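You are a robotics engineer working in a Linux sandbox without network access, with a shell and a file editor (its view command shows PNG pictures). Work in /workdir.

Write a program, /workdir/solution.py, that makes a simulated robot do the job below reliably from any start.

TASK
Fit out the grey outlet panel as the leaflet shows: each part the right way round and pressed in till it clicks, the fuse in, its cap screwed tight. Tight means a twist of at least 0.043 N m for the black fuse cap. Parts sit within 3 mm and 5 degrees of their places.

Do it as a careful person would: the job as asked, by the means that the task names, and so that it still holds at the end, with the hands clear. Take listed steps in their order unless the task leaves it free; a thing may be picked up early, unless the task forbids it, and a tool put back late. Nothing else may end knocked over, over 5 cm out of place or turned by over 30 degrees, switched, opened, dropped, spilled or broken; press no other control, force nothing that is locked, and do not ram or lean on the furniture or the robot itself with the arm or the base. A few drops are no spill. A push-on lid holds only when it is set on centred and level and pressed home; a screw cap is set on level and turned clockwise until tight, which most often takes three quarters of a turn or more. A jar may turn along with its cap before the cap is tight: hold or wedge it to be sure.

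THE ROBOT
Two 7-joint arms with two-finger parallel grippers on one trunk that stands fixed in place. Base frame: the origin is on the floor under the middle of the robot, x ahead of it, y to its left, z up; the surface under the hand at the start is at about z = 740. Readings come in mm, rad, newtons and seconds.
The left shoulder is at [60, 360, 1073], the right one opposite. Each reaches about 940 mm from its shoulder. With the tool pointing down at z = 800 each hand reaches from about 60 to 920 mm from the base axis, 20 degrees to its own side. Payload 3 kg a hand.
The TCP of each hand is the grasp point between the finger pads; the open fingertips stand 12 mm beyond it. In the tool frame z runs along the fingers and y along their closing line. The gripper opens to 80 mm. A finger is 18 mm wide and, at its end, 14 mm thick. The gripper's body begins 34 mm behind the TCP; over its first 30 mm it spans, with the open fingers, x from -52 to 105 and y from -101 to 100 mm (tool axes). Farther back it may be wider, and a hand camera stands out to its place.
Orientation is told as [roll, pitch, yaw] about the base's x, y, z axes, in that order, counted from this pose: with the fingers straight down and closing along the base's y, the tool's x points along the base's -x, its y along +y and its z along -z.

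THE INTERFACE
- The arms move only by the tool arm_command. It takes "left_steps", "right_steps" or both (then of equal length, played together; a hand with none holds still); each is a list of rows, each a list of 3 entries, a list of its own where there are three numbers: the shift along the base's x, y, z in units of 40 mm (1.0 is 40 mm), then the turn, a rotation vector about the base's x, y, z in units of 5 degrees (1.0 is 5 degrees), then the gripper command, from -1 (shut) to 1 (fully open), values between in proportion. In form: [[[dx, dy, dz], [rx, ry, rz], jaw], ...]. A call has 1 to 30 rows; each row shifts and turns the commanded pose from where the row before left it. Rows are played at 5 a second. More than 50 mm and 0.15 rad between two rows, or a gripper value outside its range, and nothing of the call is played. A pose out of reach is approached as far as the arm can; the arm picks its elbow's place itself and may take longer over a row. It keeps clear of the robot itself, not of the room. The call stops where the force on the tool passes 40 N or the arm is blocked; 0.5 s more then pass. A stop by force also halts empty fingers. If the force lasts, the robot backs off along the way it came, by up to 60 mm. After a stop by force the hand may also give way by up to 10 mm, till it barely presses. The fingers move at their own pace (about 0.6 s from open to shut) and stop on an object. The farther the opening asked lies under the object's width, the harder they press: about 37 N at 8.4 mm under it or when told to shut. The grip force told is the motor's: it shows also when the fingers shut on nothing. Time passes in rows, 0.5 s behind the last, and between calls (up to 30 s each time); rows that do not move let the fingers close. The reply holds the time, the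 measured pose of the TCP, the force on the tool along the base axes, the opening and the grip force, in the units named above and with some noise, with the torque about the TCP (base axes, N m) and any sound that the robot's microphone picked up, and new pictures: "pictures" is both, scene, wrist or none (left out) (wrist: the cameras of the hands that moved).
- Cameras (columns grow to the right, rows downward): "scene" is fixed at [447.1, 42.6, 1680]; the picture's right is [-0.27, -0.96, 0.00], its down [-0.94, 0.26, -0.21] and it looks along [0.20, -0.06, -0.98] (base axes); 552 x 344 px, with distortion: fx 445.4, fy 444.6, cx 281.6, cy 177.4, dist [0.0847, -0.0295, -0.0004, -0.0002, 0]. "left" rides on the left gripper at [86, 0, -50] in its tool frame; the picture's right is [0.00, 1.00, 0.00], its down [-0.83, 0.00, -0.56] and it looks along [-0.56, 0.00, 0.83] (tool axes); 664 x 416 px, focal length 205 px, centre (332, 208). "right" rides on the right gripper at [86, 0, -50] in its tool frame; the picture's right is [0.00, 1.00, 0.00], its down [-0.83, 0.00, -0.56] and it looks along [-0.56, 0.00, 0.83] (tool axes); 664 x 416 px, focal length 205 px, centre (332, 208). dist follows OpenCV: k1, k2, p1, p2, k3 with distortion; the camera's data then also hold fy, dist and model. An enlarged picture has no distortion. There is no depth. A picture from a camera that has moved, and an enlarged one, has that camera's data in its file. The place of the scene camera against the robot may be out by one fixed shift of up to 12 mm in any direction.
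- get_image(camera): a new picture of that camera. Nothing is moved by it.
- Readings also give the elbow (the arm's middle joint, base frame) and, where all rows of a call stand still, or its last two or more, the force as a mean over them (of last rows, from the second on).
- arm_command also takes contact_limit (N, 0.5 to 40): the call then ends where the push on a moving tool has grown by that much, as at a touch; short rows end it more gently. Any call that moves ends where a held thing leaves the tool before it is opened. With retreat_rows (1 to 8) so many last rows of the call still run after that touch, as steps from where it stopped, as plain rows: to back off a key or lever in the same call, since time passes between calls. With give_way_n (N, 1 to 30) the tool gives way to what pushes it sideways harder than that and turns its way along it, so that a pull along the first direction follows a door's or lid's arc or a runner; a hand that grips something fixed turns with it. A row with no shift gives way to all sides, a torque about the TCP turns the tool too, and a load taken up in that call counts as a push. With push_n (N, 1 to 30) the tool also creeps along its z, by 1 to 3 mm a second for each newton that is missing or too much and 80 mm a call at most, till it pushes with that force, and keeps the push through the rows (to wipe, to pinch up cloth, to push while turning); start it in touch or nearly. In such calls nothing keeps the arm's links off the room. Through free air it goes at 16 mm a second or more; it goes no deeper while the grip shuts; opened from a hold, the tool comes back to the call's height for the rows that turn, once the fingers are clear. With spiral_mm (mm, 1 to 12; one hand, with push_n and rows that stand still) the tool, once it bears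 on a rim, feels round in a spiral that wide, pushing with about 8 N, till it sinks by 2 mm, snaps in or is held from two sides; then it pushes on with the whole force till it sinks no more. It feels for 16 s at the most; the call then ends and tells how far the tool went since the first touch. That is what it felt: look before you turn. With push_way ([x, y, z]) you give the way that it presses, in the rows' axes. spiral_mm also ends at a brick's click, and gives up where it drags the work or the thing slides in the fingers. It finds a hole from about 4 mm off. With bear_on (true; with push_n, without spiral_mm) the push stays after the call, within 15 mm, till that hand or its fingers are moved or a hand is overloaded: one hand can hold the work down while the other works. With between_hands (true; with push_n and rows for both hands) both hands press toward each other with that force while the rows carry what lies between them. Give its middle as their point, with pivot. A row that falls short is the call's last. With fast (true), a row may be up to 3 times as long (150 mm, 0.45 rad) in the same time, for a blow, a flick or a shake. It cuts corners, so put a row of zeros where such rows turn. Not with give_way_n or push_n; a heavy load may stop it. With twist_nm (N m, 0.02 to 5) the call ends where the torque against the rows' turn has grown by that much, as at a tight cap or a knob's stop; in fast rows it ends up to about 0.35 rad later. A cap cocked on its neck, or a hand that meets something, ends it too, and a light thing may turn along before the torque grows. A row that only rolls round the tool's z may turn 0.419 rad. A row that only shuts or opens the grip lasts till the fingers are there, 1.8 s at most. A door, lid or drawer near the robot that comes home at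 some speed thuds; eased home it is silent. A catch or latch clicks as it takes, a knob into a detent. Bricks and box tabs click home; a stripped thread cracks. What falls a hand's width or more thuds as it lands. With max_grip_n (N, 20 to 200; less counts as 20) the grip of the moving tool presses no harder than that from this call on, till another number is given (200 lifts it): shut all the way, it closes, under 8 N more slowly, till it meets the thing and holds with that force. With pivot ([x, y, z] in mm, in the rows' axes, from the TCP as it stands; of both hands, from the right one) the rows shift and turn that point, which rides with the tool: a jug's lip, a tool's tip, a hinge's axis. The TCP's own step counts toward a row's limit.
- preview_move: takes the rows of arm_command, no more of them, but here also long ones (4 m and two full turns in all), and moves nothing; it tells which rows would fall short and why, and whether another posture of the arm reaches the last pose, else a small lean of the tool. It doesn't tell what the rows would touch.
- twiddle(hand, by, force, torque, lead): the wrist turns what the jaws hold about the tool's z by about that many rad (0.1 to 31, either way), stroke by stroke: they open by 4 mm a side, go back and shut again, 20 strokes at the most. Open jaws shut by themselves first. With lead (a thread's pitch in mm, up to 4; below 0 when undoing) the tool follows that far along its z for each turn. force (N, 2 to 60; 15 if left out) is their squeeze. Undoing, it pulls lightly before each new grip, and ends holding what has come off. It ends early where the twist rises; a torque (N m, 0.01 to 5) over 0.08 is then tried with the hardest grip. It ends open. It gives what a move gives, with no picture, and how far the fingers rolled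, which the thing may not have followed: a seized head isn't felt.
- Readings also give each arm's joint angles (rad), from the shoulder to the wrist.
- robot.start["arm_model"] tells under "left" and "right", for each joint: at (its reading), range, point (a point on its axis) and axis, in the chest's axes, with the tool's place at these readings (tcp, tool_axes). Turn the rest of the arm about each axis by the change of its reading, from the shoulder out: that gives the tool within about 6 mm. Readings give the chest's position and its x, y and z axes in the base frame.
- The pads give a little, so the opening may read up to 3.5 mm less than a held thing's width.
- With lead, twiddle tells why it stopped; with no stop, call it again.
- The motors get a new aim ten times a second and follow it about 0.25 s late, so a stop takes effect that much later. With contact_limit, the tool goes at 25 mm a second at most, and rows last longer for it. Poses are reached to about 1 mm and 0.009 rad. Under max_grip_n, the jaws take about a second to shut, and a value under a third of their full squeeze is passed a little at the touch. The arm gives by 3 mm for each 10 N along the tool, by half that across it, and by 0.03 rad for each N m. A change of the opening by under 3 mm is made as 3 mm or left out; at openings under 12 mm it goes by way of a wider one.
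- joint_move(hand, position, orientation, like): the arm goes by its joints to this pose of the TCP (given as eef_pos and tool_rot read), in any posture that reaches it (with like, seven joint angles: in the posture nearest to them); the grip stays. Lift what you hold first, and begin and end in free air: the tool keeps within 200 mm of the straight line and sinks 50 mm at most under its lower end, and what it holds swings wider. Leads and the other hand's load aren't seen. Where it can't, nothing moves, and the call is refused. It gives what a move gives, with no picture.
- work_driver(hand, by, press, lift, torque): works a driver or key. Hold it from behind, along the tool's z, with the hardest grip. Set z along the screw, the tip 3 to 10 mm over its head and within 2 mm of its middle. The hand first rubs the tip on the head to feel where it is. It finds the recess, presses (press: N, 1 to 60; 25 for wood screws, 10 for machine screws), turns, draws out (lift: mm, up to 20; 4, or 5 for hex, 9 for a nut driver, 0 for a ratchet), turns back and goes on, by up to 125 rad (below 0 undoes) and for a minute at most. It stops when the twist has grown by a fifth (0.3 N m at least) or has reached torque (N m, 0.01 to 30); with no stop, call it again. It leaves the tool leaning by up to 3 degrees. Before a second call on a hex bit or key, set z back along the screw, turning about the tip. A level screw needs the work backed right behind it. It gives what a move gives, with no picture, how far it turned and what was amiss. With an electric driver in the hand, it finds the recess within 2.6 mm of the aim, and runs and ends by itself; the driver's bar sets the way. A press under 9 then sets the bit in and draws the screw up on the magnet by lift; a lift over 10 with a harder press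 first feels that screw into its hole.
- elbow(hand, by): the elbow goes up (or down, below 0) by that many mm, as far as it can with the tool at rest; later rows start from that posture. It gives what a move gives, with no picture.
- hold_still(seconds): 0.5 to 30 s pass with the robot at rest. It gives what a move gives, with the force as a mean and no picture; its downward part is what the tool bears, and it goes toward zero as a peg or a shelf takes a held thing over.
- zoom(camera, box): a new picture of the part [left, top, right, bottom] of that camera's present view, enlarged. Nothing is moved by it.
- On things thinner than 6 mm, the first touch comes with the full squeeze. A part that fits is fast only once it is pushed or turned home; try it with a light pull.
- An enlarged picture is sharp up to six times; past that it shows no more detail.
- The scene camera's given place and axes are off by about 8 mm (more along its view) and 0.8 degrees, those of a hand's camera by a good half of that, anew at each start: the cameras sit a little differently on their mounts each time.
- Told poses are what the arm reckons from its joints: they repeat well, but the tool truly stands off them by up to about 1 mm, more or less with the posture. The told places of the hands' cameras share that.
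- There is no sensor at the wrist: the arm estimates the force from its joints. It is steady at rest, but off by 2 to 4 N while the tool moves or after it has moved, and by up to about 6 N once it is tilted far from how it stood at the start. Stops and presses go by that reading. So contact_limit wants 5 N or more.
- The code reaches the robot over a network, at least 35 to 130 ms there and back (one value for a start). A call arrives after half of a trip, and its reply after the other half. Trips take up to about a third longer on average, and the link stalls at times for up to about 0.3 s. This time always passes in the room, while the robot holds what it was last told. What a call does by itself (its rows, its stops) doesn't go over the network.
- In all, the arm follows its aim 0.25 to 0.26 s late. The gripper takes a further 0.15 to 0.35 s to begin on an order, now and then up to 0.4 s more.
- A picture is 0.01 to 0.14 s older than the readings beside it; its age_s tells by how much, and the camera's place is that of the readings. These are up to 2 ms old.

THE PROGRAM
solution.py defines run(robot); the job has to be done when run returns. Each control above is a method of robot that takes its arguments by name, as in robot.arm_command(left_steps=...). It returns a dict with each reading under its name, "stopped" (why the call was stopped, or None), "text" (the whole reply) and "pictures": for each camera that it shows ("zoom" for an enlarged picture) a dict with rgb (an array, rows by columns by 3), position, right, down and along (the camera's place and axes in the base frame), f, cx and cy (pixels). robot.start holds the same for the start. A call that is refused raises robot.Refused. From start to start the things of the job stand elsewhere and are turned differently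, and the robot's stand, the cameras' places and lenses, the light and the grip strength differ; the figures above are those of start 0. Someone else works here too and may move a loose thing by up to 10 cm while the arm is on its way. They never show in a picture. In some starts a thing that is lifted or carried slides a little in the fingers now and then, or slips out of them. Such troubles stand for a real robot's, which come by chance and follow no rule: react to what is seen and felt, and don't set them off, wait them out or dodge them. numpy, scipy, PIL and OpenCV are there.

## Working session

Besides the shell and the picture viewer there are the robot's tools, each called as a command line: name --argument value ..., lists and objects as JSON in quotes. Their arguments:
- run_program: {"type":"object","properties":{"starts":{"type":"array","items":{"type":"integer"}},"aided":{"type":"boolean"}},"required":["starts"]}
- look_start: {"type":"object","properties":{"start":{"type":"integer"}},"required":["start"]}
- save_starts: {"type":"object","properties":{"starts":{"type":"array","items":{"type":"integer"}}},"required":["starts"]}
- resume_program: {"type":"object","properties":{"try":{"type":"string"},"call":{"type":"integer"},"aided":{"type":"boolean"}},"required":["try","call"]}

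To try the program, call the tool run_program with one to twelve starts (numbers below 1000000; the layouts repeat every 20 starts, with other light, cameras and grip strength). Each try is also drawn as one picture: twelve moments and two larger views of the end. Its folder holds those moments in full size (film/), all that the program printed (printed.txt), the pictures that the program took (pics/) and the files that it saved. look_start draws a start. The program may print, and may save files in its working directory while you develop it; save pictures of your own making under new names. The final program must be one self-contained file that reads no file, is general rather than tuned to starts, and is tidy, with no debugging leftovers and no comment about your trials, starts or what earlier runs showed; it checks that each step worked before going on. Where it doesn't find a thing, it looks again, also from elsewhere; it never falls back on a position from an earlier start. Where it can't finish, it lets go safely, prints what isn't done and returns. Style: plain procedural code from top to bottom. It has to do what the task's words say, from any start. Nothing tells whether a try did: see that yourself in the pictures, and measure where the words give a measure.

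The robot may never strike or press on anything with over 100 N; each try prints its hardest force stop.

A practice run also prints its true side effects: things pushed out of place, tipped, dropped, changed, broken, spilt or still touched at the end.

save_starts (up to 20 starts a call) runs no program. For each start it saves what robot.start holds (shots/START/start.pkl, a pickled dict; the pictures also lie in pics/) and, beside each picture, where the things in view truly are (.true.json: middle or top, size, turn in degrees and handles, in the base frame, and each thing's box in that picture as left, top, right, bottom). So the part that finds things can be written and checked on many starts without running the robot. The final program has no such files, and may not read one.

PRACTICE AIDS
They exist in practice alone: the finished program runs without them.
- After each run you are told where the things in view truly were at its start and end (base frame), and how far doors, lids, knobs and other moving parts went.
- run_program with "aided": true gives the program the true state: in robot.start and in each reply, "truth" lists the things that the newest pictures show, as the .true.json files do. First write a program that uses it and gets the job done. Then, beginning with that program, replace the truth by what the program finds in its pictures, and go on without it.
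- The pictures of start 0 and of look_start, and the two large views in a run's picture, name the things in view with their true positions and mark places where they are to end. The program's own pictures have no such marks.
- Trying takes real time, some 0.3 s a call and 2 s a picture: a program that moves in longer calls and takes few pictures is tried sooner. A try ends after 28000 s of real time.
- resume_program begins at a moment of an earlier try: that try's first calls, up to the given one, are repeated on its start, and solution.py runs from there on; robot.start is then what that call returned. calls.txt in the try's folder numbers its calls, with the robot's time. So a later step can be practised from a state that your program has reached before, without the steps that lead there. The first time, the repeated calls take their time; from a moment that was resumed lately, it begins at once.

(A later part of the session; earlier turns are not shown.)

```bash
cd /workdir; cat dev/p0_geom.py dev/p1_models.py dev/p2_fit.py
```

```text
"""Fits out the outlet panel as its leaflet shows.

Lengths are in mm and angles in degrees; a pose is a 4 x 4 matrix in the base frame.
Everything is found by fitting edge models to the pictures of the hand cameras.
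"""
import functools
import itertools
from types import SimpleNamespace

import cv2
import numpy as np
from scipy.ndimage import map_coordinates
from scipy.optimize import least_squares
from scipy.spatial import ConvexHull
from scipy.spatial.transform import Rotation


# ---------------------------------------------------------------- geometry

def turn(x=0.0, y=0.0, z=0.0):
    """The pose that only turns, by this rotation vector."""
    pose = np.eye(4)
    pose[:3, :3] = Rotation.from_rotvec([x, y, z], degrees=True).as_matrix()
    return pose


def shift(x=0.0, y=0.0, z=0.0):
    pose = np.eye(4)
    pose[:3, 3] = x, y, z
    return pose


def apply(pose, points):
    return np.asarray(points, float) @ pose[:3, :3].T + pose[:3, 3]


def inverse(pose):
    return np.linalg.inv(pose)


def rotation_between(first, second):
    """The rotation vector, in base axes, that takes the first pose's axes to the second's."""
    return Rotation.from_matrix(second[:3, :3] @ first[:3, :3].T).as_rotvec(degrees=True)


def angle_between(a, b):
    return np.degrees(np.arctan2(np.linalg.norm(np.cross(a, b)), np.dot(a, b)))


def heading(vector):
    return np.degrees(np.arctan2(vector[1], vector[0]))


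def wrap(angle):
    return (angle + 180.0) % 360.0 - 180.0


def rectangle(x, y, length, width, z):
    return [(x + a * length / 2, y + b * width / 2, z) for a, b in ((1, 1), (-1, 1), (-1, -1), (1, -1))]


def circle(x, y, radius, z, corners=32):
    return [(x + radius * np.cos(a), y + radius * np.sin(a), z) for a in np.arange(corners) * 2 * np.pi / corners]


def box(xs, ys, zs):
    return list(itertools.product(xs, ys, zs))


def lathe(*rings):
    """Corners of a round solid, from its (radius, z) profile."""
    return [point for radius, z in rings for point in circle(0, 0, radius, z)]


def grid(reach, step, axes=np.eye(3)[:2]):
    """Shifts in a square pattern along two axes."""
    values = np.arange(-reach, reach + 1e-6, step)
    return np.array(list(itertools.product(values, values))) @ axes


def solid(corners):
    """A convex solid: its corners, its face planes and its edges with the normals on both sides."""
    corners = np.array(corners, float)
    hull = ConvexHull(corners)
    normals = hull.equations[:, :3]
    edges = [(*corners[np.delete(hull.simplices[i], k)], normals[i], normals[j])
             for i, others in enumerate(hull.neighbors) for k, j in enumerate(others)
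             if j > i and normals[i] @ normals[j] < 0.9999]
    planes = np.unique(hull.equations.round(5), axis=0)
    return {"corners": corners[hull.vertices], "planes": planes, "edges": edges}


def moved(body, pose):
    normals = body["planes"][:, :3] @ pose[:3, :3].T
    planes = np.column_stack([normals, body["planes"][:, 3] - normals @ pose[:3, 3]])
    return {"corners": apply(pose, body["corners"]), "planes": planes}


def grown(body, by):
    return {**body, "planes": body["planes"] - (0, 0, 0, by)}


def outside(body, points):
    """How far each point lies outside a solid, at the least."""
    return (points @ body["planes"][:, :3].T + body["planes"][:, 3]).max(axis=1)


def edge_model(solids, marks=(), holes=(), spacing=1.2):
    """Points along the edges of convex solids, flat marks (corners anticlockwise) and the rims of upright holes."""
    solids = [solid(corners) for corners in solids]
    lines = [(*edge, False) for body in solids for edge in body["edges"]]
    lines += [(a, b, first * (-1, -1, 1), second * (-1, -1, 1), False) for corners in holes
              for a, b, first, second in solid(corners)["edges"] if a[2] == b[2]]
    for mark in map(np.array, marks):
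        normal = np.cross(mark[1] - mark[0], mark[2] - mark[1])
        normal /= np.linalg.norm(normal)
        lines += [(a, b, normal, normal, True) for a, b in zip(mark, np.roll(mark, -1, axis=0))]
    rows = []
    for a, b, first, second, is_mark in lines:
        length = np.linalg.norm(b - a)
        count = max(1, round(length / spacing))
        sharp = is_mark or first @ second < 0.75
        rows += [(a + (b - a) * (k + 0.5) / count, (b - a) / length, first, second, sharp) for k in range(count)]
    model = dict(zip(("points", "tangents", "first", "second", "sharp"), map(np.array, zip(*rows))))
    model["solids"] = solids
    model["corners"] = np.vstack([body["corners"] for body in solids]) if solids else model["points"]
    model["middle"] = (model["corners"].min(axis=0) + model["corners"].max(axis=0)) / 2
    return model



def rest_poses(model, is_round):
    """The poses in which a model can lie on the level z = 0, with its middle over the origin."""
    hull, poses = solid(model["corners"]), {}
    for plane in hull["planes"]:
        normal = plane[:3] / np.linalg.norm(plane[:3])
        height = -(normal @ model["middle"] + plane[3])
        if outside(hull, model["middle"][None] + normal * height)[0] < 1e-3:
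            pose = np.eye(4)
            pose[:3, :3] = Rotation.align_vectors([[0, 0, -1]], [normal])[0].as_matrix()
            key = tuple(normal[2 * is_round:].round(2) + 0.0)
            poses[key] = shift(z=height) @ pose @ shift(*-model["middle"])
    return list(poses.values())


# ---------------------------------------------------------------- the things and the robot

# A part's frame lies on the face that ends up against the panel, with the panel's axes.
MAINS, USB, ROCKER, SOCKET, FUSE, CAP = "mains outlet", "USB module", "rocker", "fuse socket", "fuse", "fuse cap"
BLOCK = "fuse block"
ROUND = (SOCKET, FUSE, CAP)


def on_rocker(points):
    return [(x, y, np.interp(x, (-11.6, 0, 11.6), (4.45, 5.7, 9.05))) for x, y, _ in points]


# Each shape is a list of convex solids and a list of flat marks on them.
SHAPES = {
    MAINS: ([box((-13, 13), (-23, 23), (0, 4.5)), box((-10.6, 10.6), (-20.55, 20.55), (-19.2, 0))],
            [rectangle(10.85, 0, 2.65, 8.15, 4.5),
             [(x, y, 4.5) for x, y in ((8.42, 10.95), (0, 17.9), (-8.42, 10.95),
                                       (-8.42, -10.95), (0, -17.9), (8.42, -10.95))]]),
    USB: ([box((-13.95, 13.95), (-11.95, 11.95), (0.3, 3.8)), box((-11.7, 11.7), (-9.77, 9.77), (-19.1, 0.3))],
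          [rectangle(5.97, 0, 5.8, 13.2, 4.35), rectangle(6.92, 0, 2.03, 11.1, 4.35),
           rectangle(-2.98, 0, 5.8, 13.2, 4.35), rectangle(-2.03, 0, 2.03, 11.1, 4.35),
           circle(-9.95, 0, 1.74, 4.45, 10)]),
    ROCKER: ([box((-15.85, 15.85), (-12.2, 12.2), (0, 3.05)), box((-13.8, 13.8), (-10.8, 10.8), (-19.0, 0)),
              rectangle(-5.8, 0, 11.6, 18.1, 3.05) + on_rocker(rectangle(-5.8, 0, 11.6, 18.1, 0)),
              rectangle(5.8, 0, 11.6, 18.1, 3.05) + on_rocker(rectangle(5.8, 0, 11.6, 18.1, 0))],
             [on_rocker(rectangle(6.25, 0, 5.75, 1.2, 0)), on_rocker(circle(-6.0, 0, 2.92, 0, 14))]),
    SOCKET: ([lathe((9.47, 0), (9.47, 3)), lathe((5.42, 3), (5.42, 10)), lathe((6.85, 0), (6.85, -24), (5.65, -25.9))],
             [circle(0, 0, 3.51, 10, 16)]),
    FUSE: ([lathe((3.13, 0), (3.13, 5.75)), lathe((3.07, 5.75), (3.07, 25.85)), lathe((3.13, 25.85), (3.13, 31.6))], []),
    CAP: ([lathe((8.8, 0), (8.8, 16.8))], [circle(0, 0, 5.5, 0, 20)[::-1]]),
    BLOCK: ([box((-18, 18), (-45, 45), (0, 16))], [circle(0, 22, 7.5, 16), circle(0, -22, 3.75, 16, 16)]),
}
MODELS = {kind: edge_model(*shape) for kind, shape in SHAPES.items()}
HULLS = {kind: solid(model["corners"]) for kind, model in MODELS.items()}
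RESTS = {kind: rest_poses(model, kind in ROUND) for kind, model in MODELS.items()}

# The panel's frame lies on its top face. Its cut-outs are listed in the leaflet's order.
CUTOUTS = [(MAINS, 17, 2.15, 21.8, 41.1), (MAINS, -17, 2.15, 21.8, 41.1), (USB, 0, 52, 23.8, 19.85),
           (ROCKER, 13.95, -48.75, 27.8, 21.8), (SOCKET, -20.95, -48.7, 13.9, 13.9)]
PANEL_PLATE = box((-40, 40), (-75, 75), (-2, 0))
PANEL_HEIGHT = 36.0
JIG = [box((-46.5, 46.5), (-82.5, 82.5), (-36, 1)), box((-55, 55), (-96, 96), (-36, -28))]
LEAFLET = [(x, y, z) for y in (-210, 210) for x, z in ((0, 0), (193, 265), (193, 0))]
TABLE_Z = 740.0

HANDS = ("left", "right")
SIDE = {"left": 1, "right": -1}
DOWN = turn(y=180)
TIP = 12.0
HAND_BODY = [box((-17, 17), (-101, 101), (-34, -35)) + box((-32, 32), (-101, 101), (-55, -100)),
             box((-52, -30), (-20, 20), (-47, -100)), box((30, 110), (-20, 20), (-41, -100)),
             lathe((50, -100), (50, -260))]


def fingers(opening):
    return [box((-9, 9), (side * opening / 2, side * (opening / 2 + 14)), (TIP, -8))
            + box((-10.5, 10.5), (side * opening / 2, side * (opening / 2 + 27)), (-36,)) for side in (1, -1)]


@functools.cache
def panel_model(fitted):
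    """The edge model of the panel's cut-outs, with so many of them filled."""
    solids, marks, holes = [], [], []
    for kind, x, y, _, _ in CUTOUTS[:fitted]:
        solids += [apply(shift(x, y), corners) for corners in SHAPES[kind][0] if np.min(corners, axis=0)[2] > -1]
        marks += [apply(shift(x, y), corners) for corners in SHAPES[kind][1]]
    for kind, x, y, length, width in CUTOUTS[fitted:]:
        holes.append([corner for z in (0, -2) for corner in
                      (circle(x, y, length / 2, z) if kind in ROUND else rectangle(x, y, length, width, z))])
    return edge_model(solids, marks, holes)

# ---------------------------------------------------------------- fitting models to pictures

def project(view, points):
    local = (points - view["camera"][:3, 3]) @ view["camera"][:3, :3]
    return view["centre"] + view["f"] * local[..., :2] / np.maximum(local[..., 2:], 1.0)


def on_level(view, pixels, z):
    """Where the rays through these pixels meet the level plane at height z."""
    flat = (np.asarray(pixels, float) - view["centre"]) / view["f"]
    rays = np.concatenate([flat, np.ones_like(flat[..., :1])], axis=-1) @ view["camera"][:3, :3].T
    eye = view["camera"][:3, 3]
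    return eye + rays * (z - eye[2]) / np.minimum(rays[..., 2:], -1e-3)


def pixels_per_mm(view, point):
    return view["f"] / max(1.0, (point - view["camera"][:3, 3]) @ view["camera"][:3, 2])


def hidden(points, eye, bodies):
    """Which points have one of the solids between them and the eye."""
    rays = eye - points
    rays /= np.linalg.norm(rays, axis=1, keepdims=True)
    blocked = np.zeros(len(points), bool)
    for body in bodies:
        normals = body["planes"][:, :3]
        height, climb = points @ normals.T + body["planes"][:, 3] + 0.03, rays @ normals.T
        crossing = -height / np.where(np.abs(climb) < 1e-9, 1e-9, climb)
        enter = np.where(climb < 0, crossing, 0.0).max(axis=1, initial=0.0)
        leave = np.where(climb >= 0, crossing, np.linalg.norm(eye - points, axis=1)[:, None]).min(axis=1)
        blocked |= enter < leave
    return blocked


def visible_edges(model, pose, view, blockers=()):
    """The model's edge points that show in the view: their indices, pixels and normals in the picture."""
    eye = apply(inverse(pose), view["camera"][:3, 3])
    sight = eye - model["points"]
    sight /= np.linalg.norm(sight, axis=1, keepdims=True)
    first, second = (sight * model["first"]).sum(axis=1), (sight * model["second"]).sum(axis=1)
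    outline = (first > 0) != (second > 0)
    index = np.flatnonzero(outline | (model["sharp"] & (np.minimum(first, second) > 0.15)))
    index = index[~hidden(model["points"][index], eye, model["solids"])]
    points = apply(pose, model["points"][index])
    pixels = project(view, points)
    along = project(view, points + 0.2 * model["tangents"][index] @ pose[:3, :3].T) - pixels
    height, width = view["rgb"].shape[:2]
    keep = (pixels > 4).all(axis=1) & (pixels < (width - 5, height - 5)).all(axis=1)
    keep &= ~hidden(points, view["camera"][:3, 3], [*view["fingers"], *blockers])
    along /= np.linalg.norm(along, axis=1, keepdims=True) + 1e-12
    return index[keep], pixels[keep], np.column_stack([-along[:, 1], along[:, 0]])[keep]


def add_edges(view):
    """Adds a smoothed copy of the picture and the contrast that counts as a clear edge in it."""
    smooth = cv2.GaussianBlur(view["rgb"].astype(np.float32), (0, 0), 1.0)
    rows, columns = np.gradient(smooth, axis=(0, 1))
    contrast = np.sqrt((rows ** 2 + columns ** 2).sum(axis=2)) / (smooth.mean(axis=2) + 30)
    view.update(smooth=smooth, slopes=(columns, rows), clear=max(0.03, 3.5 * float(np.median(contrast))))
    return view


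def edge_maps(view, slack):
    """For each of 12 directions, how clear an edge that way lies within slack pixels (0 to 1)."""
    key = ("maps", slack)
    if key not in view:
        columns, rows = view["slopes"]
        scale = (view["smooth"].mean(axis=2) + 30) * view["clear"]
        xx, yy, xy = (columns ** 2).sum(axis=2), (rows ** 2).sum(axis=2), (columns * rows).sum(axis=2)
        strength = np.clip(np.sqrt(xx + yy) / scale - 0.4, 0, 1.2) / 1.2
        direction = 0.5 * np.arctan2(2 * xy, xx - yy)
        disc = cv2.getStructuringElement(cv2.MORPH_ELLIPSE, (2 * slack + 1, 2 * slack + 1))
        view[key] = np.stack([cv2.dilate((strength * np.cos(direction - k * np.pi / 12) ** 16).astype(np.float32), disc)
                              for k in range(12)])
    return view[key]


def search(model, view, poses, shifts, slack_mm, blockers=()):
    """Tries each pose at each shift; returns (score, pose) for the best shift of each pose, best first."""
    results = []
    maps = edge_maps(view, max(1, round(slack_mm * pixels_per_mm(view, apply(poses[0], model["middle"])))))
    for pose in poses:
        index, _, normals = visible_edges(model, pose, view, blockers)
        step = 1 + len(index) // 150
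        index, normals = index[::step], normals[::step]
        if len(index) < 8:
            continue
        bins = np.round(np.arctan2(normals[:, 1], normals[:, 0]) * 12 / np.pi).astype(int) % 12
        pixels = np.round(project(view, apply(pose, model["points"][index]) + shifts[:, None])).astype(int)
        columns, rows = pixels[..., 0].clip(0, maps.shape[2] - 1), pixels[..., 1].clip(0, maps.shape[1] - 1)
        scores = maps[bins, rows, columns].mean(axis=1)
        near_best = scores > scores.max() - 0.01
        centre = shifts[near_best].mean(axis=0)
        best = np.argmin(np.where(near_best, np.linalg.norm(shifts - centre, axis=1), np.inf))
        results.append((float(scores[best]), shift(*shifts[best]) @ pose))
    return sorted(results, key=lambda result: -result[0])


def match_edges(view, pixels, normals, reach):
    """Seeks an edge within reach pixels along each normal; returns its offsets and how clear it is."""
    offsets = np.linspace(-reach - 1, reach + 1, 2 * int(min(2 * reach, 40)) + 5)
    tangents = normals[:, ::-1] * (1, -1)
    at = (pixels[:, None, None] + normals[:, None, None] * offsets[:, None, None]
          + tangents[:, None, None] * np.array([-2.0, 0.0, 2.0])[:, None])
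    profile = np.stack([map_coordinates(view["smooth"][..., c], [at[..., 1], at[..., 0]], order=1, mode="nearest")
                        for c in range(3)], axis=-1).mean(axis=2)
    slope = np.linalg.norm(np.gradient(profile, offsets, axis=1), axis=2)
    strength = slope / (profile.mean(axis=2) + 30) / view["clear"]
    peak = (slope[:, 1:-1] >= slope[:, :-2]) & (slope[:, 1:-1] >= slope[:, 2:])
    merit = peak * np.minimum(strength[:, 1:-1], 6) ** 0.7 * np.exp(-(offsets[1:-1] / reach) ** 2)
    best, rows = merit.argmax(axis=1) + 1, np.arange(len(pixels))
    before, top, after = slope[rows, best - 1], slope[rows, best], slope[rows, best + 1]
    fraction = np.clip(0.5 * (before - after) / np.minimum(before - 2 * top + after, -1e-9), -0.5, 0.5)
    clear = np.clip(strength[rows, best] - 0.4, 0, 1) * (merit.max(axis=1) > 0)
    return offsets[best] + fraction * (offsets[1] - offsets[0]), clear


def nudged(pose, pivot, axes, step):
    """The pose shifted by step[:3] and turned by step[3:] about the pivot, both in the given axes."""
    return shift(*(pivot + axes @ step[:3])) @ turn(*(axes @ step[3:])) @ shift(*-pivot) @ pose


def refine(model, pose, views, spread, axes=np.eye(3), reach=2.0, blockers=()):
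    """Fits a pose to the views. spread is how far it may be off, along and about the given axes.

    Returns the pose and its support: the share of the model's visible edges that the views confirm.
    """
    pivot, spread, step = apply(pose, model["middle"]), np.array(spread, float), np.zeros(6)
    for reach_mm in (reach, reach, reach / 2, reach / 3, 0.0, 0.0):
        matches = []
        for view in views:
            index, pixels, normals = visible_edges(model, nudged(pose, pivot, axes, step), view, blockers)
            scale = pixels_per_mm(view, pivot)
            window = max(2.5, 0.4 * scale, reach_mm * scale)
            offsets, clear = match_edges(view, pixels, normals, window)
            matches.append((view, model["points"][index], pixels + normals * offsets[:, None], normals, clear,
                            np.full(len(index), window / 3)))

        def misses(trial):
            fitted = nudged(pose, pivot, axes, trial)
            return np.concatenate([((project(view, apply(fitted, points)) - found) * normals).sum(axis=1) / noise
                                   for view, points, found, normals, _, noise in matches])

        clear = np.concatenate([match[4] for match in matches])
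        if len(clear) < 8:
            return pose, 0.0
        base = misses(step)
        slopes = np.column_stack([(misses(step + 0.01 * unit) - base) / 0.01 for unit in np.eye(6)])
        change = np.zeros(6)
        for _ in range(5):
            weights = 0.3 * clear / (1 + (base + slopes @ change) ** 2)
            normal = slopes.T @ (slopes * weights[:, None]) + np.diag(spread ** -2)
            change = -np.linalg.solve(normal, slopes.T @ (weights * base) + step / spread ** 2)
        step += change
    return nudged(pose, pivot, axes, step), float(np.mean(clear * (np.abs(misses(step)) < 2)))



def best_fit(model, view, poses, shifts, slack_mm, spread, blockers=(), axes=np.eye(3)):
    """Refines the best few of the poses that a search finds; returns the best (pose, support)."""
    fits = [refine(model, pose, [view], spread, axes, 2 * slack_mm, blockers)
            for _, pose in search(model, view, poses, shifts, slack_mm, blockers)[:3]]
    return max(fits, key=lambda fit: fit[1], default=(poses[0], 0.0))
```

```bash
cd /workdir; cat dev/p3_robot.py dev/p4_find.py
```

```text
# ---------------------------------------------------------------- moving the hands

class Trouble(Exception):
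    """A step did not go as planned."""


def tool_pose(job, hand):
    pose = shift(*job.now[f"{hand}_eef_pos"])
    pose[:3, :3] = Rotation.from_euler("xyz", job.now[f"{hand}_tool_rot"]).as_matrix()
    return pose @ DOWN


def opening(job, hand):
    return job.now[f"{hand}_opening"]


def note_reply(job, reply):
    job.now = reply
    job.clicks += sum(line.startswith("heard") and ("snap" in line or "click" in line)
                      for line in reply["text"].splitlines())
    return reply["stopped"]


def play(job, hand, steps, **options):
    """Plays (shift, turn) steps in mm and degrees; returns why they were stopped, if they were.

    The tool rests a little off its commanded pose, so that pose is reckoned from the steps and only
    drawn towards the readings.
    """
    jaw, aim, stopped = job.jaws[hand] / 40 - 1, job.aims[hand], None
    rows = [[[float(v) / 40 for v in way], [float(v) / 5 for v in spin], jaw] for way, spin in steps]
    for first in range(0, len(rows), 30):
        stopped = note_reply(job, job.robot.arm_command(**{f"{hand}_steps": rows[first:first + 30]}, **options))
        if stopped:
            break
    for way, spin in steps:
        aim = nudged(aim, aim[:3, 3], np.eye(3), np.array([*way, *spin]))
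    now = tool_pose(job, hand)
    share = 1.0 if stopped or "push_n" in options or apart(aim, now) > 1.5 else 0.3
    change = np.array([*(now[:3, 3] - aim[:3, 3]), *rotation_between(aim, now)])
    job.aims[hand] = nudged(aim, aim[:3, 3], np.eye(3), share * change)
    return stopped


def still(count):
    return [((0, 0, 0), (0, 0, 0))] * count


def set_jaws(job, hand, width, **options):
    job.jaws[hand] = float(np.clip(width, 0, 80))
    play(job, hand, still(4), **options)


def wrist_yaw(job, hand, pose):
    """The tool's yaw, counted through the range of the wrist, and how far that is from mid-range."""
    _, _, z, w = Rotation.from_matrix((pose @ DOWN)[:3, :3]).as_quat()
    middle = heading(pose[:3, 3] - job.shoulders[hand]) - 45 * SIDE[hand]
    twist = wrap(2 * np.degrees(np.arctan2(z, w)) - middle)
    return middle + twist, twist


def spare_reach(job, hand, pose):
    """How much is left of the arm's reach in mm, or of the wrist's turn in degrees, whichever is less."""
    wrist = apply(inverse(pose), job.shoulders[hand]) + (0, 0, 207)
    stretch = np.hypot(np.hypot(wrist[0], wrist[1]) - 88, wrist[2])
    return min(705 - stretch, stretch - 250, 155 - abs(wrist_yaw(job, hand, pose)[1]))


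def path(job, hand, start, goal, pace):
    """Poses from start to goal, at most pace mm apart, turning the way that the wrist can go."""
    first, last = wrist_yaw(job, hand, start)[0], wrist_yaw(job, hand, goal)[0]
    lean = rotation_between(turn(z=-first) @ start, turn(z=-last) @ goal)
    way = goal[:3, 3] - start[:3, 3]
    count = 1 + int(max(np.linalg.norm(way) / pace, (abs(last - first) + np.linalg.norm(lean)) / 7.5))
    poses = []
    for share in np.linspace(0, 1, count + 1):
        pose = turn(z=first + share * (last - first)) @ turn(*(share * lean)) @ turn(z=-first) @ start
        pose[:3, 3] = start[:3, 3] + share * way
        poses.append(pose)
    return poses


def steps_through(job, hand, goals, pace):
    steps, start = [], job.aims[hand]
    for goal in goals:
        poses = path(job, hand, start, goal, pace)
        steps += [(b[:3, 3] - a[:3, 3], rotation_between(a, b)) for a, b in zip(poses, poses[1:])]
        start = goal
    return steps


def apart(first, second):
    """How far two poses are apart, with one degree counting as a millimetre."""
    return max(np.linalg.norm(first[:3, 3] - second[:3, 3]), np.linalg.norm(rotation_between(first, second)))


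def miss(job, hand, goal):
    return apart(tool_pose(job, hand), goal)


def move(job, hand, *goals, within=2.5, pace=40.0):
    """Moves through free air along straight lines and trims the last pose."""
    for _ in range(4):
        stopped = play(job, hand, steps_through(job, hand, goals, pace) + still(1))
        if stopped:
            raise Trouble(f"the {hand} hand was stopped: {stopped}")
        goals = goals[-1:]
        if miss(job, hand, goals[0]) < within:
            return
    if miss(job, hand, goals[0]) > 3:
        raise Trouble(f"the {hand} hand cannot get to {goals[0][:3, 3].round()}")


def home_in(job, hand, goal, way):
    """Comes to a pose from way (a vector) off it, in stages that each correct the last one's miss."""
    for share in (1.0, 0.6, 0.3, 0.0):
        move(job, hand, shift(*share * np.asarray(way)) @ goal, pace=8)


def creep(job, hand, goal, pace=2.5):
    """Moves slowly till the pose is reached or something is touched; returns the distance left."""
    play(job, hand, steps_through(job, hand, [goal], pace) + still(1), contact_limit=7)
    return np.linalg.norm(goal[:3, 3] - tool_pose(job, hand)[:3, 3])


def thing(kind, pose):
    return {"kind": kind, "pose": pose, "solid": moved(HULLS[kind], pose)}


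def fixtures(job):
    """The solids of the jig, of the parts fitted so far and of the leaflet."""
    bodies = [] if job.panel is None else [moved(solid(corners), job.panel) for corners in JIG]
    bodies += [part["solid"] for part in job.fitted]
    return bodies + ([job.leaflet] if job.leaflet else [])


def obstacles(job, but=None):
    return fixtures(job) + [other["solid"] for other in job.loose if other is not but]


@functools.cache
def hand_shape(width):
    return edge_model(fingers(width) + HAND_BODY, spacing=5.0)


def clearance(pose, width, bodies, load=np.empty((0, 3))):
    """The least gap between these solids and a hand at this pose, with its load's points (tool frame)."""
    if not bodies:
        return np.inf
    shape = hand_shape(round(width))
    points = apply(pose, np.vstack([shape["points"], shape["corners"], load]))
    corners = apply(inverse(pose), np.vstack([body["corners"] for body in bodies]))
    return min(min(outside(body, points).min() for body in bodies),
               min(outside(body, corners).min() for body in shape["solids"]))


def at_height(pose, z):
    return shift(z=max(0.0, z - pose[2, 3])) @ pose


def travel(job, hand, goal, within=2.5):
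    """Takes a hand to a pose: up as far as the things in between need, across, and down."""
    start, held = tool_pose(job, hand), job.held[hand]
    load = apply(held["pose"], MODELS[held["kind"]]["points"][::5]) if held else np.empty((0, 3))
    width, bodies = max(opening(job, hand), job.jaws[hand]), obstacles(job)
    for z in np.arange(min(start[2, 3], goal[2, 3]), 1120, 8.0):
        across = path(job, hand, at_height(start, z), at_height(goal, z), 15.0)
        if all(clearance(pose, width, bodies, load) > 9 for pose in across):
            break
    move(job, hand, across[0], across[-1], goal, within=within, pace=25.0 if held else 40.0)


def park(job, hand):
    goal = shift(380, 420 * SIDE[hand], job.table + 290) @ DOWN
    if miss(job, hand, goal) > 10:
        travel(job, hand, goal, within=10)


def other_hand(hand):
    return HANDS[hand == "left"]


# ---------------------------------------------------------------- taking pictures

def told_camera(picture):
    pose = shift(*picture["position"])
    axes = np.column_stack([picture["right"], picture["down"], picture["along"]])
    pose[:3, :3] = Rotation.from_matrix(axes).as_matrix()
    return pose


def make_view(job, hand, picture):
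    tool = told_camera(picture) @ inverse(job.told_mounts[hand])
    in_sight = [moved(solid(corners), tool) for corners in fingers(opening(job, hand))]
    return add_edges({"hand": hand, "tool": tool, "camera": tool @ job.mounts[hand], "fingers": in_sight,
                      "rgb": np.asarray(picture["rgb"]), "f": picture["f"],
                      "centre": np.array([picture["cx"], picture["cy"]]) - 0.5})


def wide_view(job, hand):
    return make_view(job, hand, job.robot.get_image(camera=hand)["pictures"][hand])


def close_view(job, hand, points, margin):
    """An enlarged view of these points, with a margin in mm round them."""
    lens = job.lenses[hand]
    view = {"camera": tool_pose(job, hand) @ job.mounts[hand], "f": lens["f"], "centre": lens["size"] / 2}
    pixels = project(view, np.vstack([points + step for step in margin * np.vstack([np.eye(3), -np.eye(3)])]))
    low, high = pixels.min(axis=0), pixels.max(axis=0)
    size = lens["size"] * np.clip(((high - low) / lens["size"]).max(), 1 / 6, 0.95)
    corner = np.clip((low + high - size) / 2, 0, lens["size"] - size)
    reply = job.robot.zoom(camera=hand, box=[int(v) for v in (*corner, *(corner + size))])
    return make_view(job, hand, reply["pictures"]["zoom"])


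# ---------------------------------------------------------------- finding the things

CELL = 2.0
CELLS = np.stack(np.meshgrid(np.arange(200, 1100, CELL), np.arange(-640, 640, CELL), indexing="ij"), axis=-1)


def mat_mask(view):
    """Which pixels show the green mat."""
    if "mat" not in view:
        red, green = view["smooth"][..., 0], view["smooth"][..., 1]
        tint = (green - red) / (green + red + 20)
        view["mat"] = ((green - red > 0.48 * np.percentile(green - red, 92))
                       & (tint > max(0.1, 0.6 * np.percentile(tint, 92))))
    return view["mat"]


def overviews(job, nudge=0.0):
    """Wide views of the whole mat, two from each hand."""
    views = []
    for hand in HANDS:
        park(job, other_hand(hand))
        set_jaws(job, hand, 80)
        for x, y in ((500 + nudge, 290 - nudge), (700 - nudge, 130 + 2 * nudge)):
            travel(job, hand, shift(x, y * SIDE[hand], job.table + 310) @ turn(y=15) @ DOWN, within=10)
            views.append(wide_view(job, hand))
    return views


def find_panel(job, views):
    """Seeks the panel at the brown patches of the views, the largest first."""
    patches = []
    for view in views:
        red, green, blue = np.moveaxis(view["smooth"], 2, 0)
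        brown = ((red > 1.08 * green) & (green > 1.08 * blue)).astype(np.uint8)
        count, labels = cv2.connectedComponents(cv2.morphologyEx(brown, cv2.MORPH_CLOSE, np.ones((9, 9), np.uint8)))
        for label in range(1, count):
            points = on_level(view, np.argwhere(labels == label)[:, ::-1], job.table + 20)
            middle, size, _ = cv2.minAreaRect(points[:, :2].astype(np.float32))
            if 70 < min(size) < 170 and 140 < max(size) < 260:
                patches.append((len(points), middle))
    for _, middle in sorted(patches, reverse=True):
        job.panel = shift(*middle, job.table + PANEL_HEIGHT)
        hand = HANDS[int(middle[1] < 0)]
        park(job, other_hand(hand))
        travel(job, hand, shift(z=150) @ job.panel @ DOWN, within=10)
        view = close_view(job, hand, job.panel[None, :3, 3], 95)
        poses = [job.panel @ turn(z=yaw) for yaw in range(0, 360, 3)]
        pose = search(panel_model(0), view, poses, grid(30, 2), 2.0)[0][1]
        pose, support = refine(panel_model(0), pose, [view], (3, 3, 8, 2, 2, 3), reach=3.0)
        if support > 0.6:
            job.panel = shift(*pose[:2, 3], job.panel[2, 3]) @ turn(z=heading(pose[:3, 0]))
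            return True
    return False


def calibrate(job, hand):
    """Finds where a hand's camera really sits, from views of the panel's cut-outs."""
    model, side, views = panel_model(0), SIDE[hand], []
    marks = model["points"][::10]
    park(job, other_hand(hand))
    for x, y, z, yaw, pitch in ((0, 0, 70, 0, 0), (-120, 90, 120, 0, 0), (0, -90, 120, 0, 0), (-40, 0, 110, 0, 30),
                                (0, 0, 80, 90, 0), (0, -50, 130, 90, -20), (-10, 0, 120, 165, 0)):
        goal = shift(*job.panel[:3, 3] + (x, y * side, z)) @ turn(z=-yaw * side) @ turn(y=pitch) @ DOWN
        travel(job, hand, goal, within=10)
        views.append(close_view(job, hand, apply(job.panel, marks), 14))
    for reach in (18, 2):
        sightings = []
        for view in views:
            view["camera"] = view["tool"] @ job.mounts[hand]
            poses = [job.panel @ turn(z=yaw) for yaw in (-2, 0, 2)]
            pose = search(model, view, poses, grid(reach, 1), 1.5)[0][1]
            pose, support = refine(model, pose, [view], (3, 3, 8, 2, 2, 2), reach=3.0)
            if support > 0.6:
                sightings.append((view, project(view, apply(pose, marks))))
        if len(sightings) < 5:
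            raise Trouble(f"the {hand} camera does not show the panel well enough")

        def unpack(values):
            panel = shift(*values[6:9]) @ job.panel @ turn(z=values[9])
            return job.told_mounts[hand] @ shift(*values[:3]) @ turn(*values[3:6]), panel

        def misses(values):
            mount, panel = unpack(values)
            errors = [(project({**view, "camera": view["tool"] @ mount}, apply(panel, marks)) - pixels).ravel()
                      / pixels_per_mm(view, panel[:3, 3]) / np.sqrt(len(marks) / 20) for view, pixels in sightings]
            return np.concatenate([*errors, [2 * (panel[2, 3] - TABLE_Z - PANEL_HEIGHT)]])

        job.mounts[hand], job.panel = unpack(least_squares(misses, np.zeros(10), diff_step=1e-4, x_scale=1.0).x)
    job.table = job.panel[2, 3] - PANEL_HEIGHT


def map_mat(job, views):
    """For the cells of the table: their points, which show mat in some view, and which show something else."""
    points = np.dstack([CELLS, np.full(CELLS.shape[:2], job.table + 3)])
    free, covered = np.zeros(CELLS.shape[:2], bool), []
    for view in views:
        view["camera"] = view["tool"] @ job.mounts[view["hand"]]
        pixels = project(view, points).astype(np.float32)
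        mat = cv2.erode(mat_mask(view).astype(np.uint8), np.ones((3, 3), np.uint8))
        shown = cv2.remap(mat, pixels[..., 0], pixels[..., 1], cv2.INTER_NEAREST, borderValue=2)
        free |= shown == 1
        covered.append(shown == 0)
    return points, free, [cells & ~free for cells in covered]


def find_leaflet(job, free):
    """The solid of the leaflet, whose foot is a straight border of the mat with mat beside both its ends."""
    offsets = grid(250, CELL)
    best_score, best = 0.75, None
    for yaw in np.arange(-45, 45.1, 1.5):
        x, y, _ = apply(turn(z=-yaw), offsets).T
        mat = [(x > -12) & (x < 0) & (np.abs(y) < 210), (x > 0) & (x < 24) & (np.abs(np.abs(y) - 222) < 12)]
        sheet = [(x > 0) & (x < 12) & (np.abs(y) < 210), (x > 0) & (x < 24) & (np.abs(np.abs(y) - 198) < 12)]
        kernel = sum(cells / cells.sum() for cells in mat) - sum(cells / cells.sum() for cells in sheet)
        kernel = kernel.reshape(round(np.sqrt(len(offsets))), -1).astype(np.float32) / 2
        scores = cv2.filter2D(free.astype(np.float32), -1, kernel, borderType=cv2.BORDER_CONSTANT)
        if scores.max() > best_score:
            best_score = scores.max()
            best = shift(*CELLS.reshape(-1, 2)[scores.argmax()], job.table) @ turn(z=yaw)
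    return None if best is None else moved(solid(LEAFLET), best)


def look_from_above(job, points, margin):
    """Takes a close view of these points with the hand, and from the side, that shows them best."""
    middle, bodies, options = points.mean(axis=0), obstacles(job), []
    for hand, yaw, back in itertools.product(HANDS, (0, 45, -45, 90, -90), (-10, 40, 90)):
        tool = shift(*middle[:2], job.table + 115) @ turn(z=yaw) @ shift(x=-back) @ DOWN
        if spare_reach(job, hand, tool) > 5 and clearance(tool, 80, bodies) > 15:
            unseen = hidden(points, (tool @ job.mounts[hand])[:3, 3], bodies).mean()
            cost = 100 * unseen + 0.2 * back + 0.1 * abs(yaw) + 0.02 * abs(middle[1] - job.shoulders[hand][1])
            options.append((cost, hand, tool))
    if not options:
        return None
    _, hand, tool = min(options, key=lambda option: option[0])
    park(job, other_hand(hand))
    travel(job, hand, tool, within=10)
    return close_view(job, hand, points, margin)


def outline_match(model, pose, view, blockers):
    """How well the model's outline parts the mat from the rest: 1 when it does so all round."""
    shape = np.zeros(view["rgb"].shape[:2], np.uint8)
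    for body in model["solids"]:
        pixels = project(view, apply(pose, body["corners"]))
        cv2.fillConvexPoly(shape, cv2.convexHull(pixels.round().astype(np.int32)), 1)
    away = cv2.distanceTransform(1 - shape, cv2.DIST_L2, 3) / pixels_per_mm(view, pose[:3, 3])
    ring = np.argwhere((away > 1) & (away < 4))[::7]
    behind = on_level(view, ring[:, ::-1], apply(pose, model["corners"])[:, 2].min())
    open_sight = ~hidden(behind, view["camera"][:3, 3], [grown(body, 1) for body in (*blockers, *view["fingers"])])
    mat = mat_mask(view)
    if not len(ring) or open_sight.mean() < 0.5:
        return 0.0
    return mat[tuple(ring[open_sight].T)].mean() * (1 - mat[shape > 0].mean())


def right_way_round(kind, pose, view, blockers):
    """The pose, or its half turn about the part's axis where the part's marks show that."""
    if kind in ROUND:
        return pose
    (_, support), (turned, turned_support) = [
        refine(MODELS[kind], start, [view], (0.5, 0.5, 0.5, 0.5, 0.5, 0.5), reach=1.0, blockers=blockers)
        for start in (pose, pose @ turn(z=180))]
    return turned if turned_support > support + 0.015 else pose


def identify(job, view, spot, candidates, reach):
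    """The best (score, thing) among these (kind, rest pose) candidates within reach mm of a spot."""
    blockers, results = obstacles(job), [(0.0, None, None)]
    for kind, rest in candidates:
        model = MODELS[kind]
        yaws = (0,) if kind in ROUND and abs(rest[2, 2]) > 0.9 else range(0, 360, 3 if kind == BLOCK else 6)
        poses = [shift(*spot) @ turn(z=yaw) @ rest for yaw in yaws]
        for _, pose in search(model, view, poses, grid(reach, 1.5), 1.3, blockers)[:3]:
            pose, support = refine(model, pose, [view], (2, 2, 0.7, 0.3, 0.3, 4), blockers=blockers)
            results.append((support * outline_match(model, pose, view, blockers), kind, pose))
    score, kind, pose = max(results, key=lambda result: result[0])
    return score, thing(kind, right_way_round(kind, pose, view, blockers)) if score else None


def inspect(job, points):
    """Looks at a patch of the table that is not mat, and notes what lies there."""
    view = look_from_above(job, points[::5] + (0, 0, 8), 16)
    if view is None:
        return None
    spot = (*points[:, :2].mean(axis=0), job.table)
    every = [(kind, rest) for kind in MODELS for rest in RESTS[kind] if kind != BLOCK or rest[2, 2] > 0.9]
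    usual = [(kind, rest) for kind, rest in every if (abs(rest[2, 2]) < 0.5 if kind == SOCKET else rest[2, 2] > 0.9)]
    score, found = identify(job, view, spot, usual, 9)
    if score < 0.7:
        score, found = identify(job, view, spot, every, np.clip(np.ptp(points, axis=0).max() / 2.5, 9, 27))
    if score < 0.4:
        return None
    if found["kind"] == BLOCK:
        pose, support = fit_standing_fuse(found["pose"] @ shift(0, -22, 4), view, [found["solid"]])
        if support > 0.4:
            job.loose.append(thing(FUSE, pose))
    job.loose.append(found)
    return found


def fit_standing_fuse(pose, view, blockers):
    poses = [pose @ turn(x, y) for x, y, _ in grid(4, 2)]
    pose = search(MODELS[FUSE], view, poses, grid(1, 0.5), 0.4, blockers)[0][1]
    return refine(MODELS[FUSE], pose, [view], (0.5, 0.5, 0.2, 2, 2, 0.01), reach=0.8, blockers=blockers)


def still_there(known, bare):
    """Whether little of the mat that shows bare lies under a thing."""
    corners = known["solid"]["corners"]
    near = bare[np.abs(bare[:, :2] - corners[:, :2].mean(axis=0)).max(axis=1) < 60]
    near[:, 2] = corners[:, 2].mean()
    return (outside(known["solid"], near) < -1.5).sum() < 6


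def survey(job, views):
    """Brings the list of loose things and the leaflet's place up to date with these overviews."""
    points, free, covered = map_mat(job, views)
    job.leaflet = find_leaflet(job, free)
    job.loose = [known for known in job.loose if still_there(known, points[free])]

    def explain(bodies):
        for view, cells in zip(views, covered):
            cells[cells] = ~hidden(points[cells], view["camera"][:3, 3],
                                   [grown(body, 5) for body in (*bodies, *view["fingers"])])

    explain(obstacles(job) + ([grown(job.leaflet, 8)] if job.leaflet else []))
    while True:
        unexplained = (sum(covered) >= 2).astype(np.uint8)
        count, labels, stats, centres = cv2.connectedComponentsWithStats(unexplained)
        sizes = stats[:, cv2.CC_STAT_AREA] * CELL ** 2
        patches = [label for label in range(1, count) if sizes[label] > 100 and stats[label, 2:4].max() * CELL < 180
                   and free[cv2.dilate((labels == label).astype(np.uint8), np.ones((7, 7))) > unexplained].mean() > 0.4]
        if not patches:
            return
        patch = labels == max(patches, key=lambda label: centres[label][0])
        found = inspect(job, points[patch])
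        if found:
            explain([found["solid"]])
        if not found or (sum(covered) >= 2)[patch].mean() > 0.8:
            for cells in covered:
                cells[patch] = False
```

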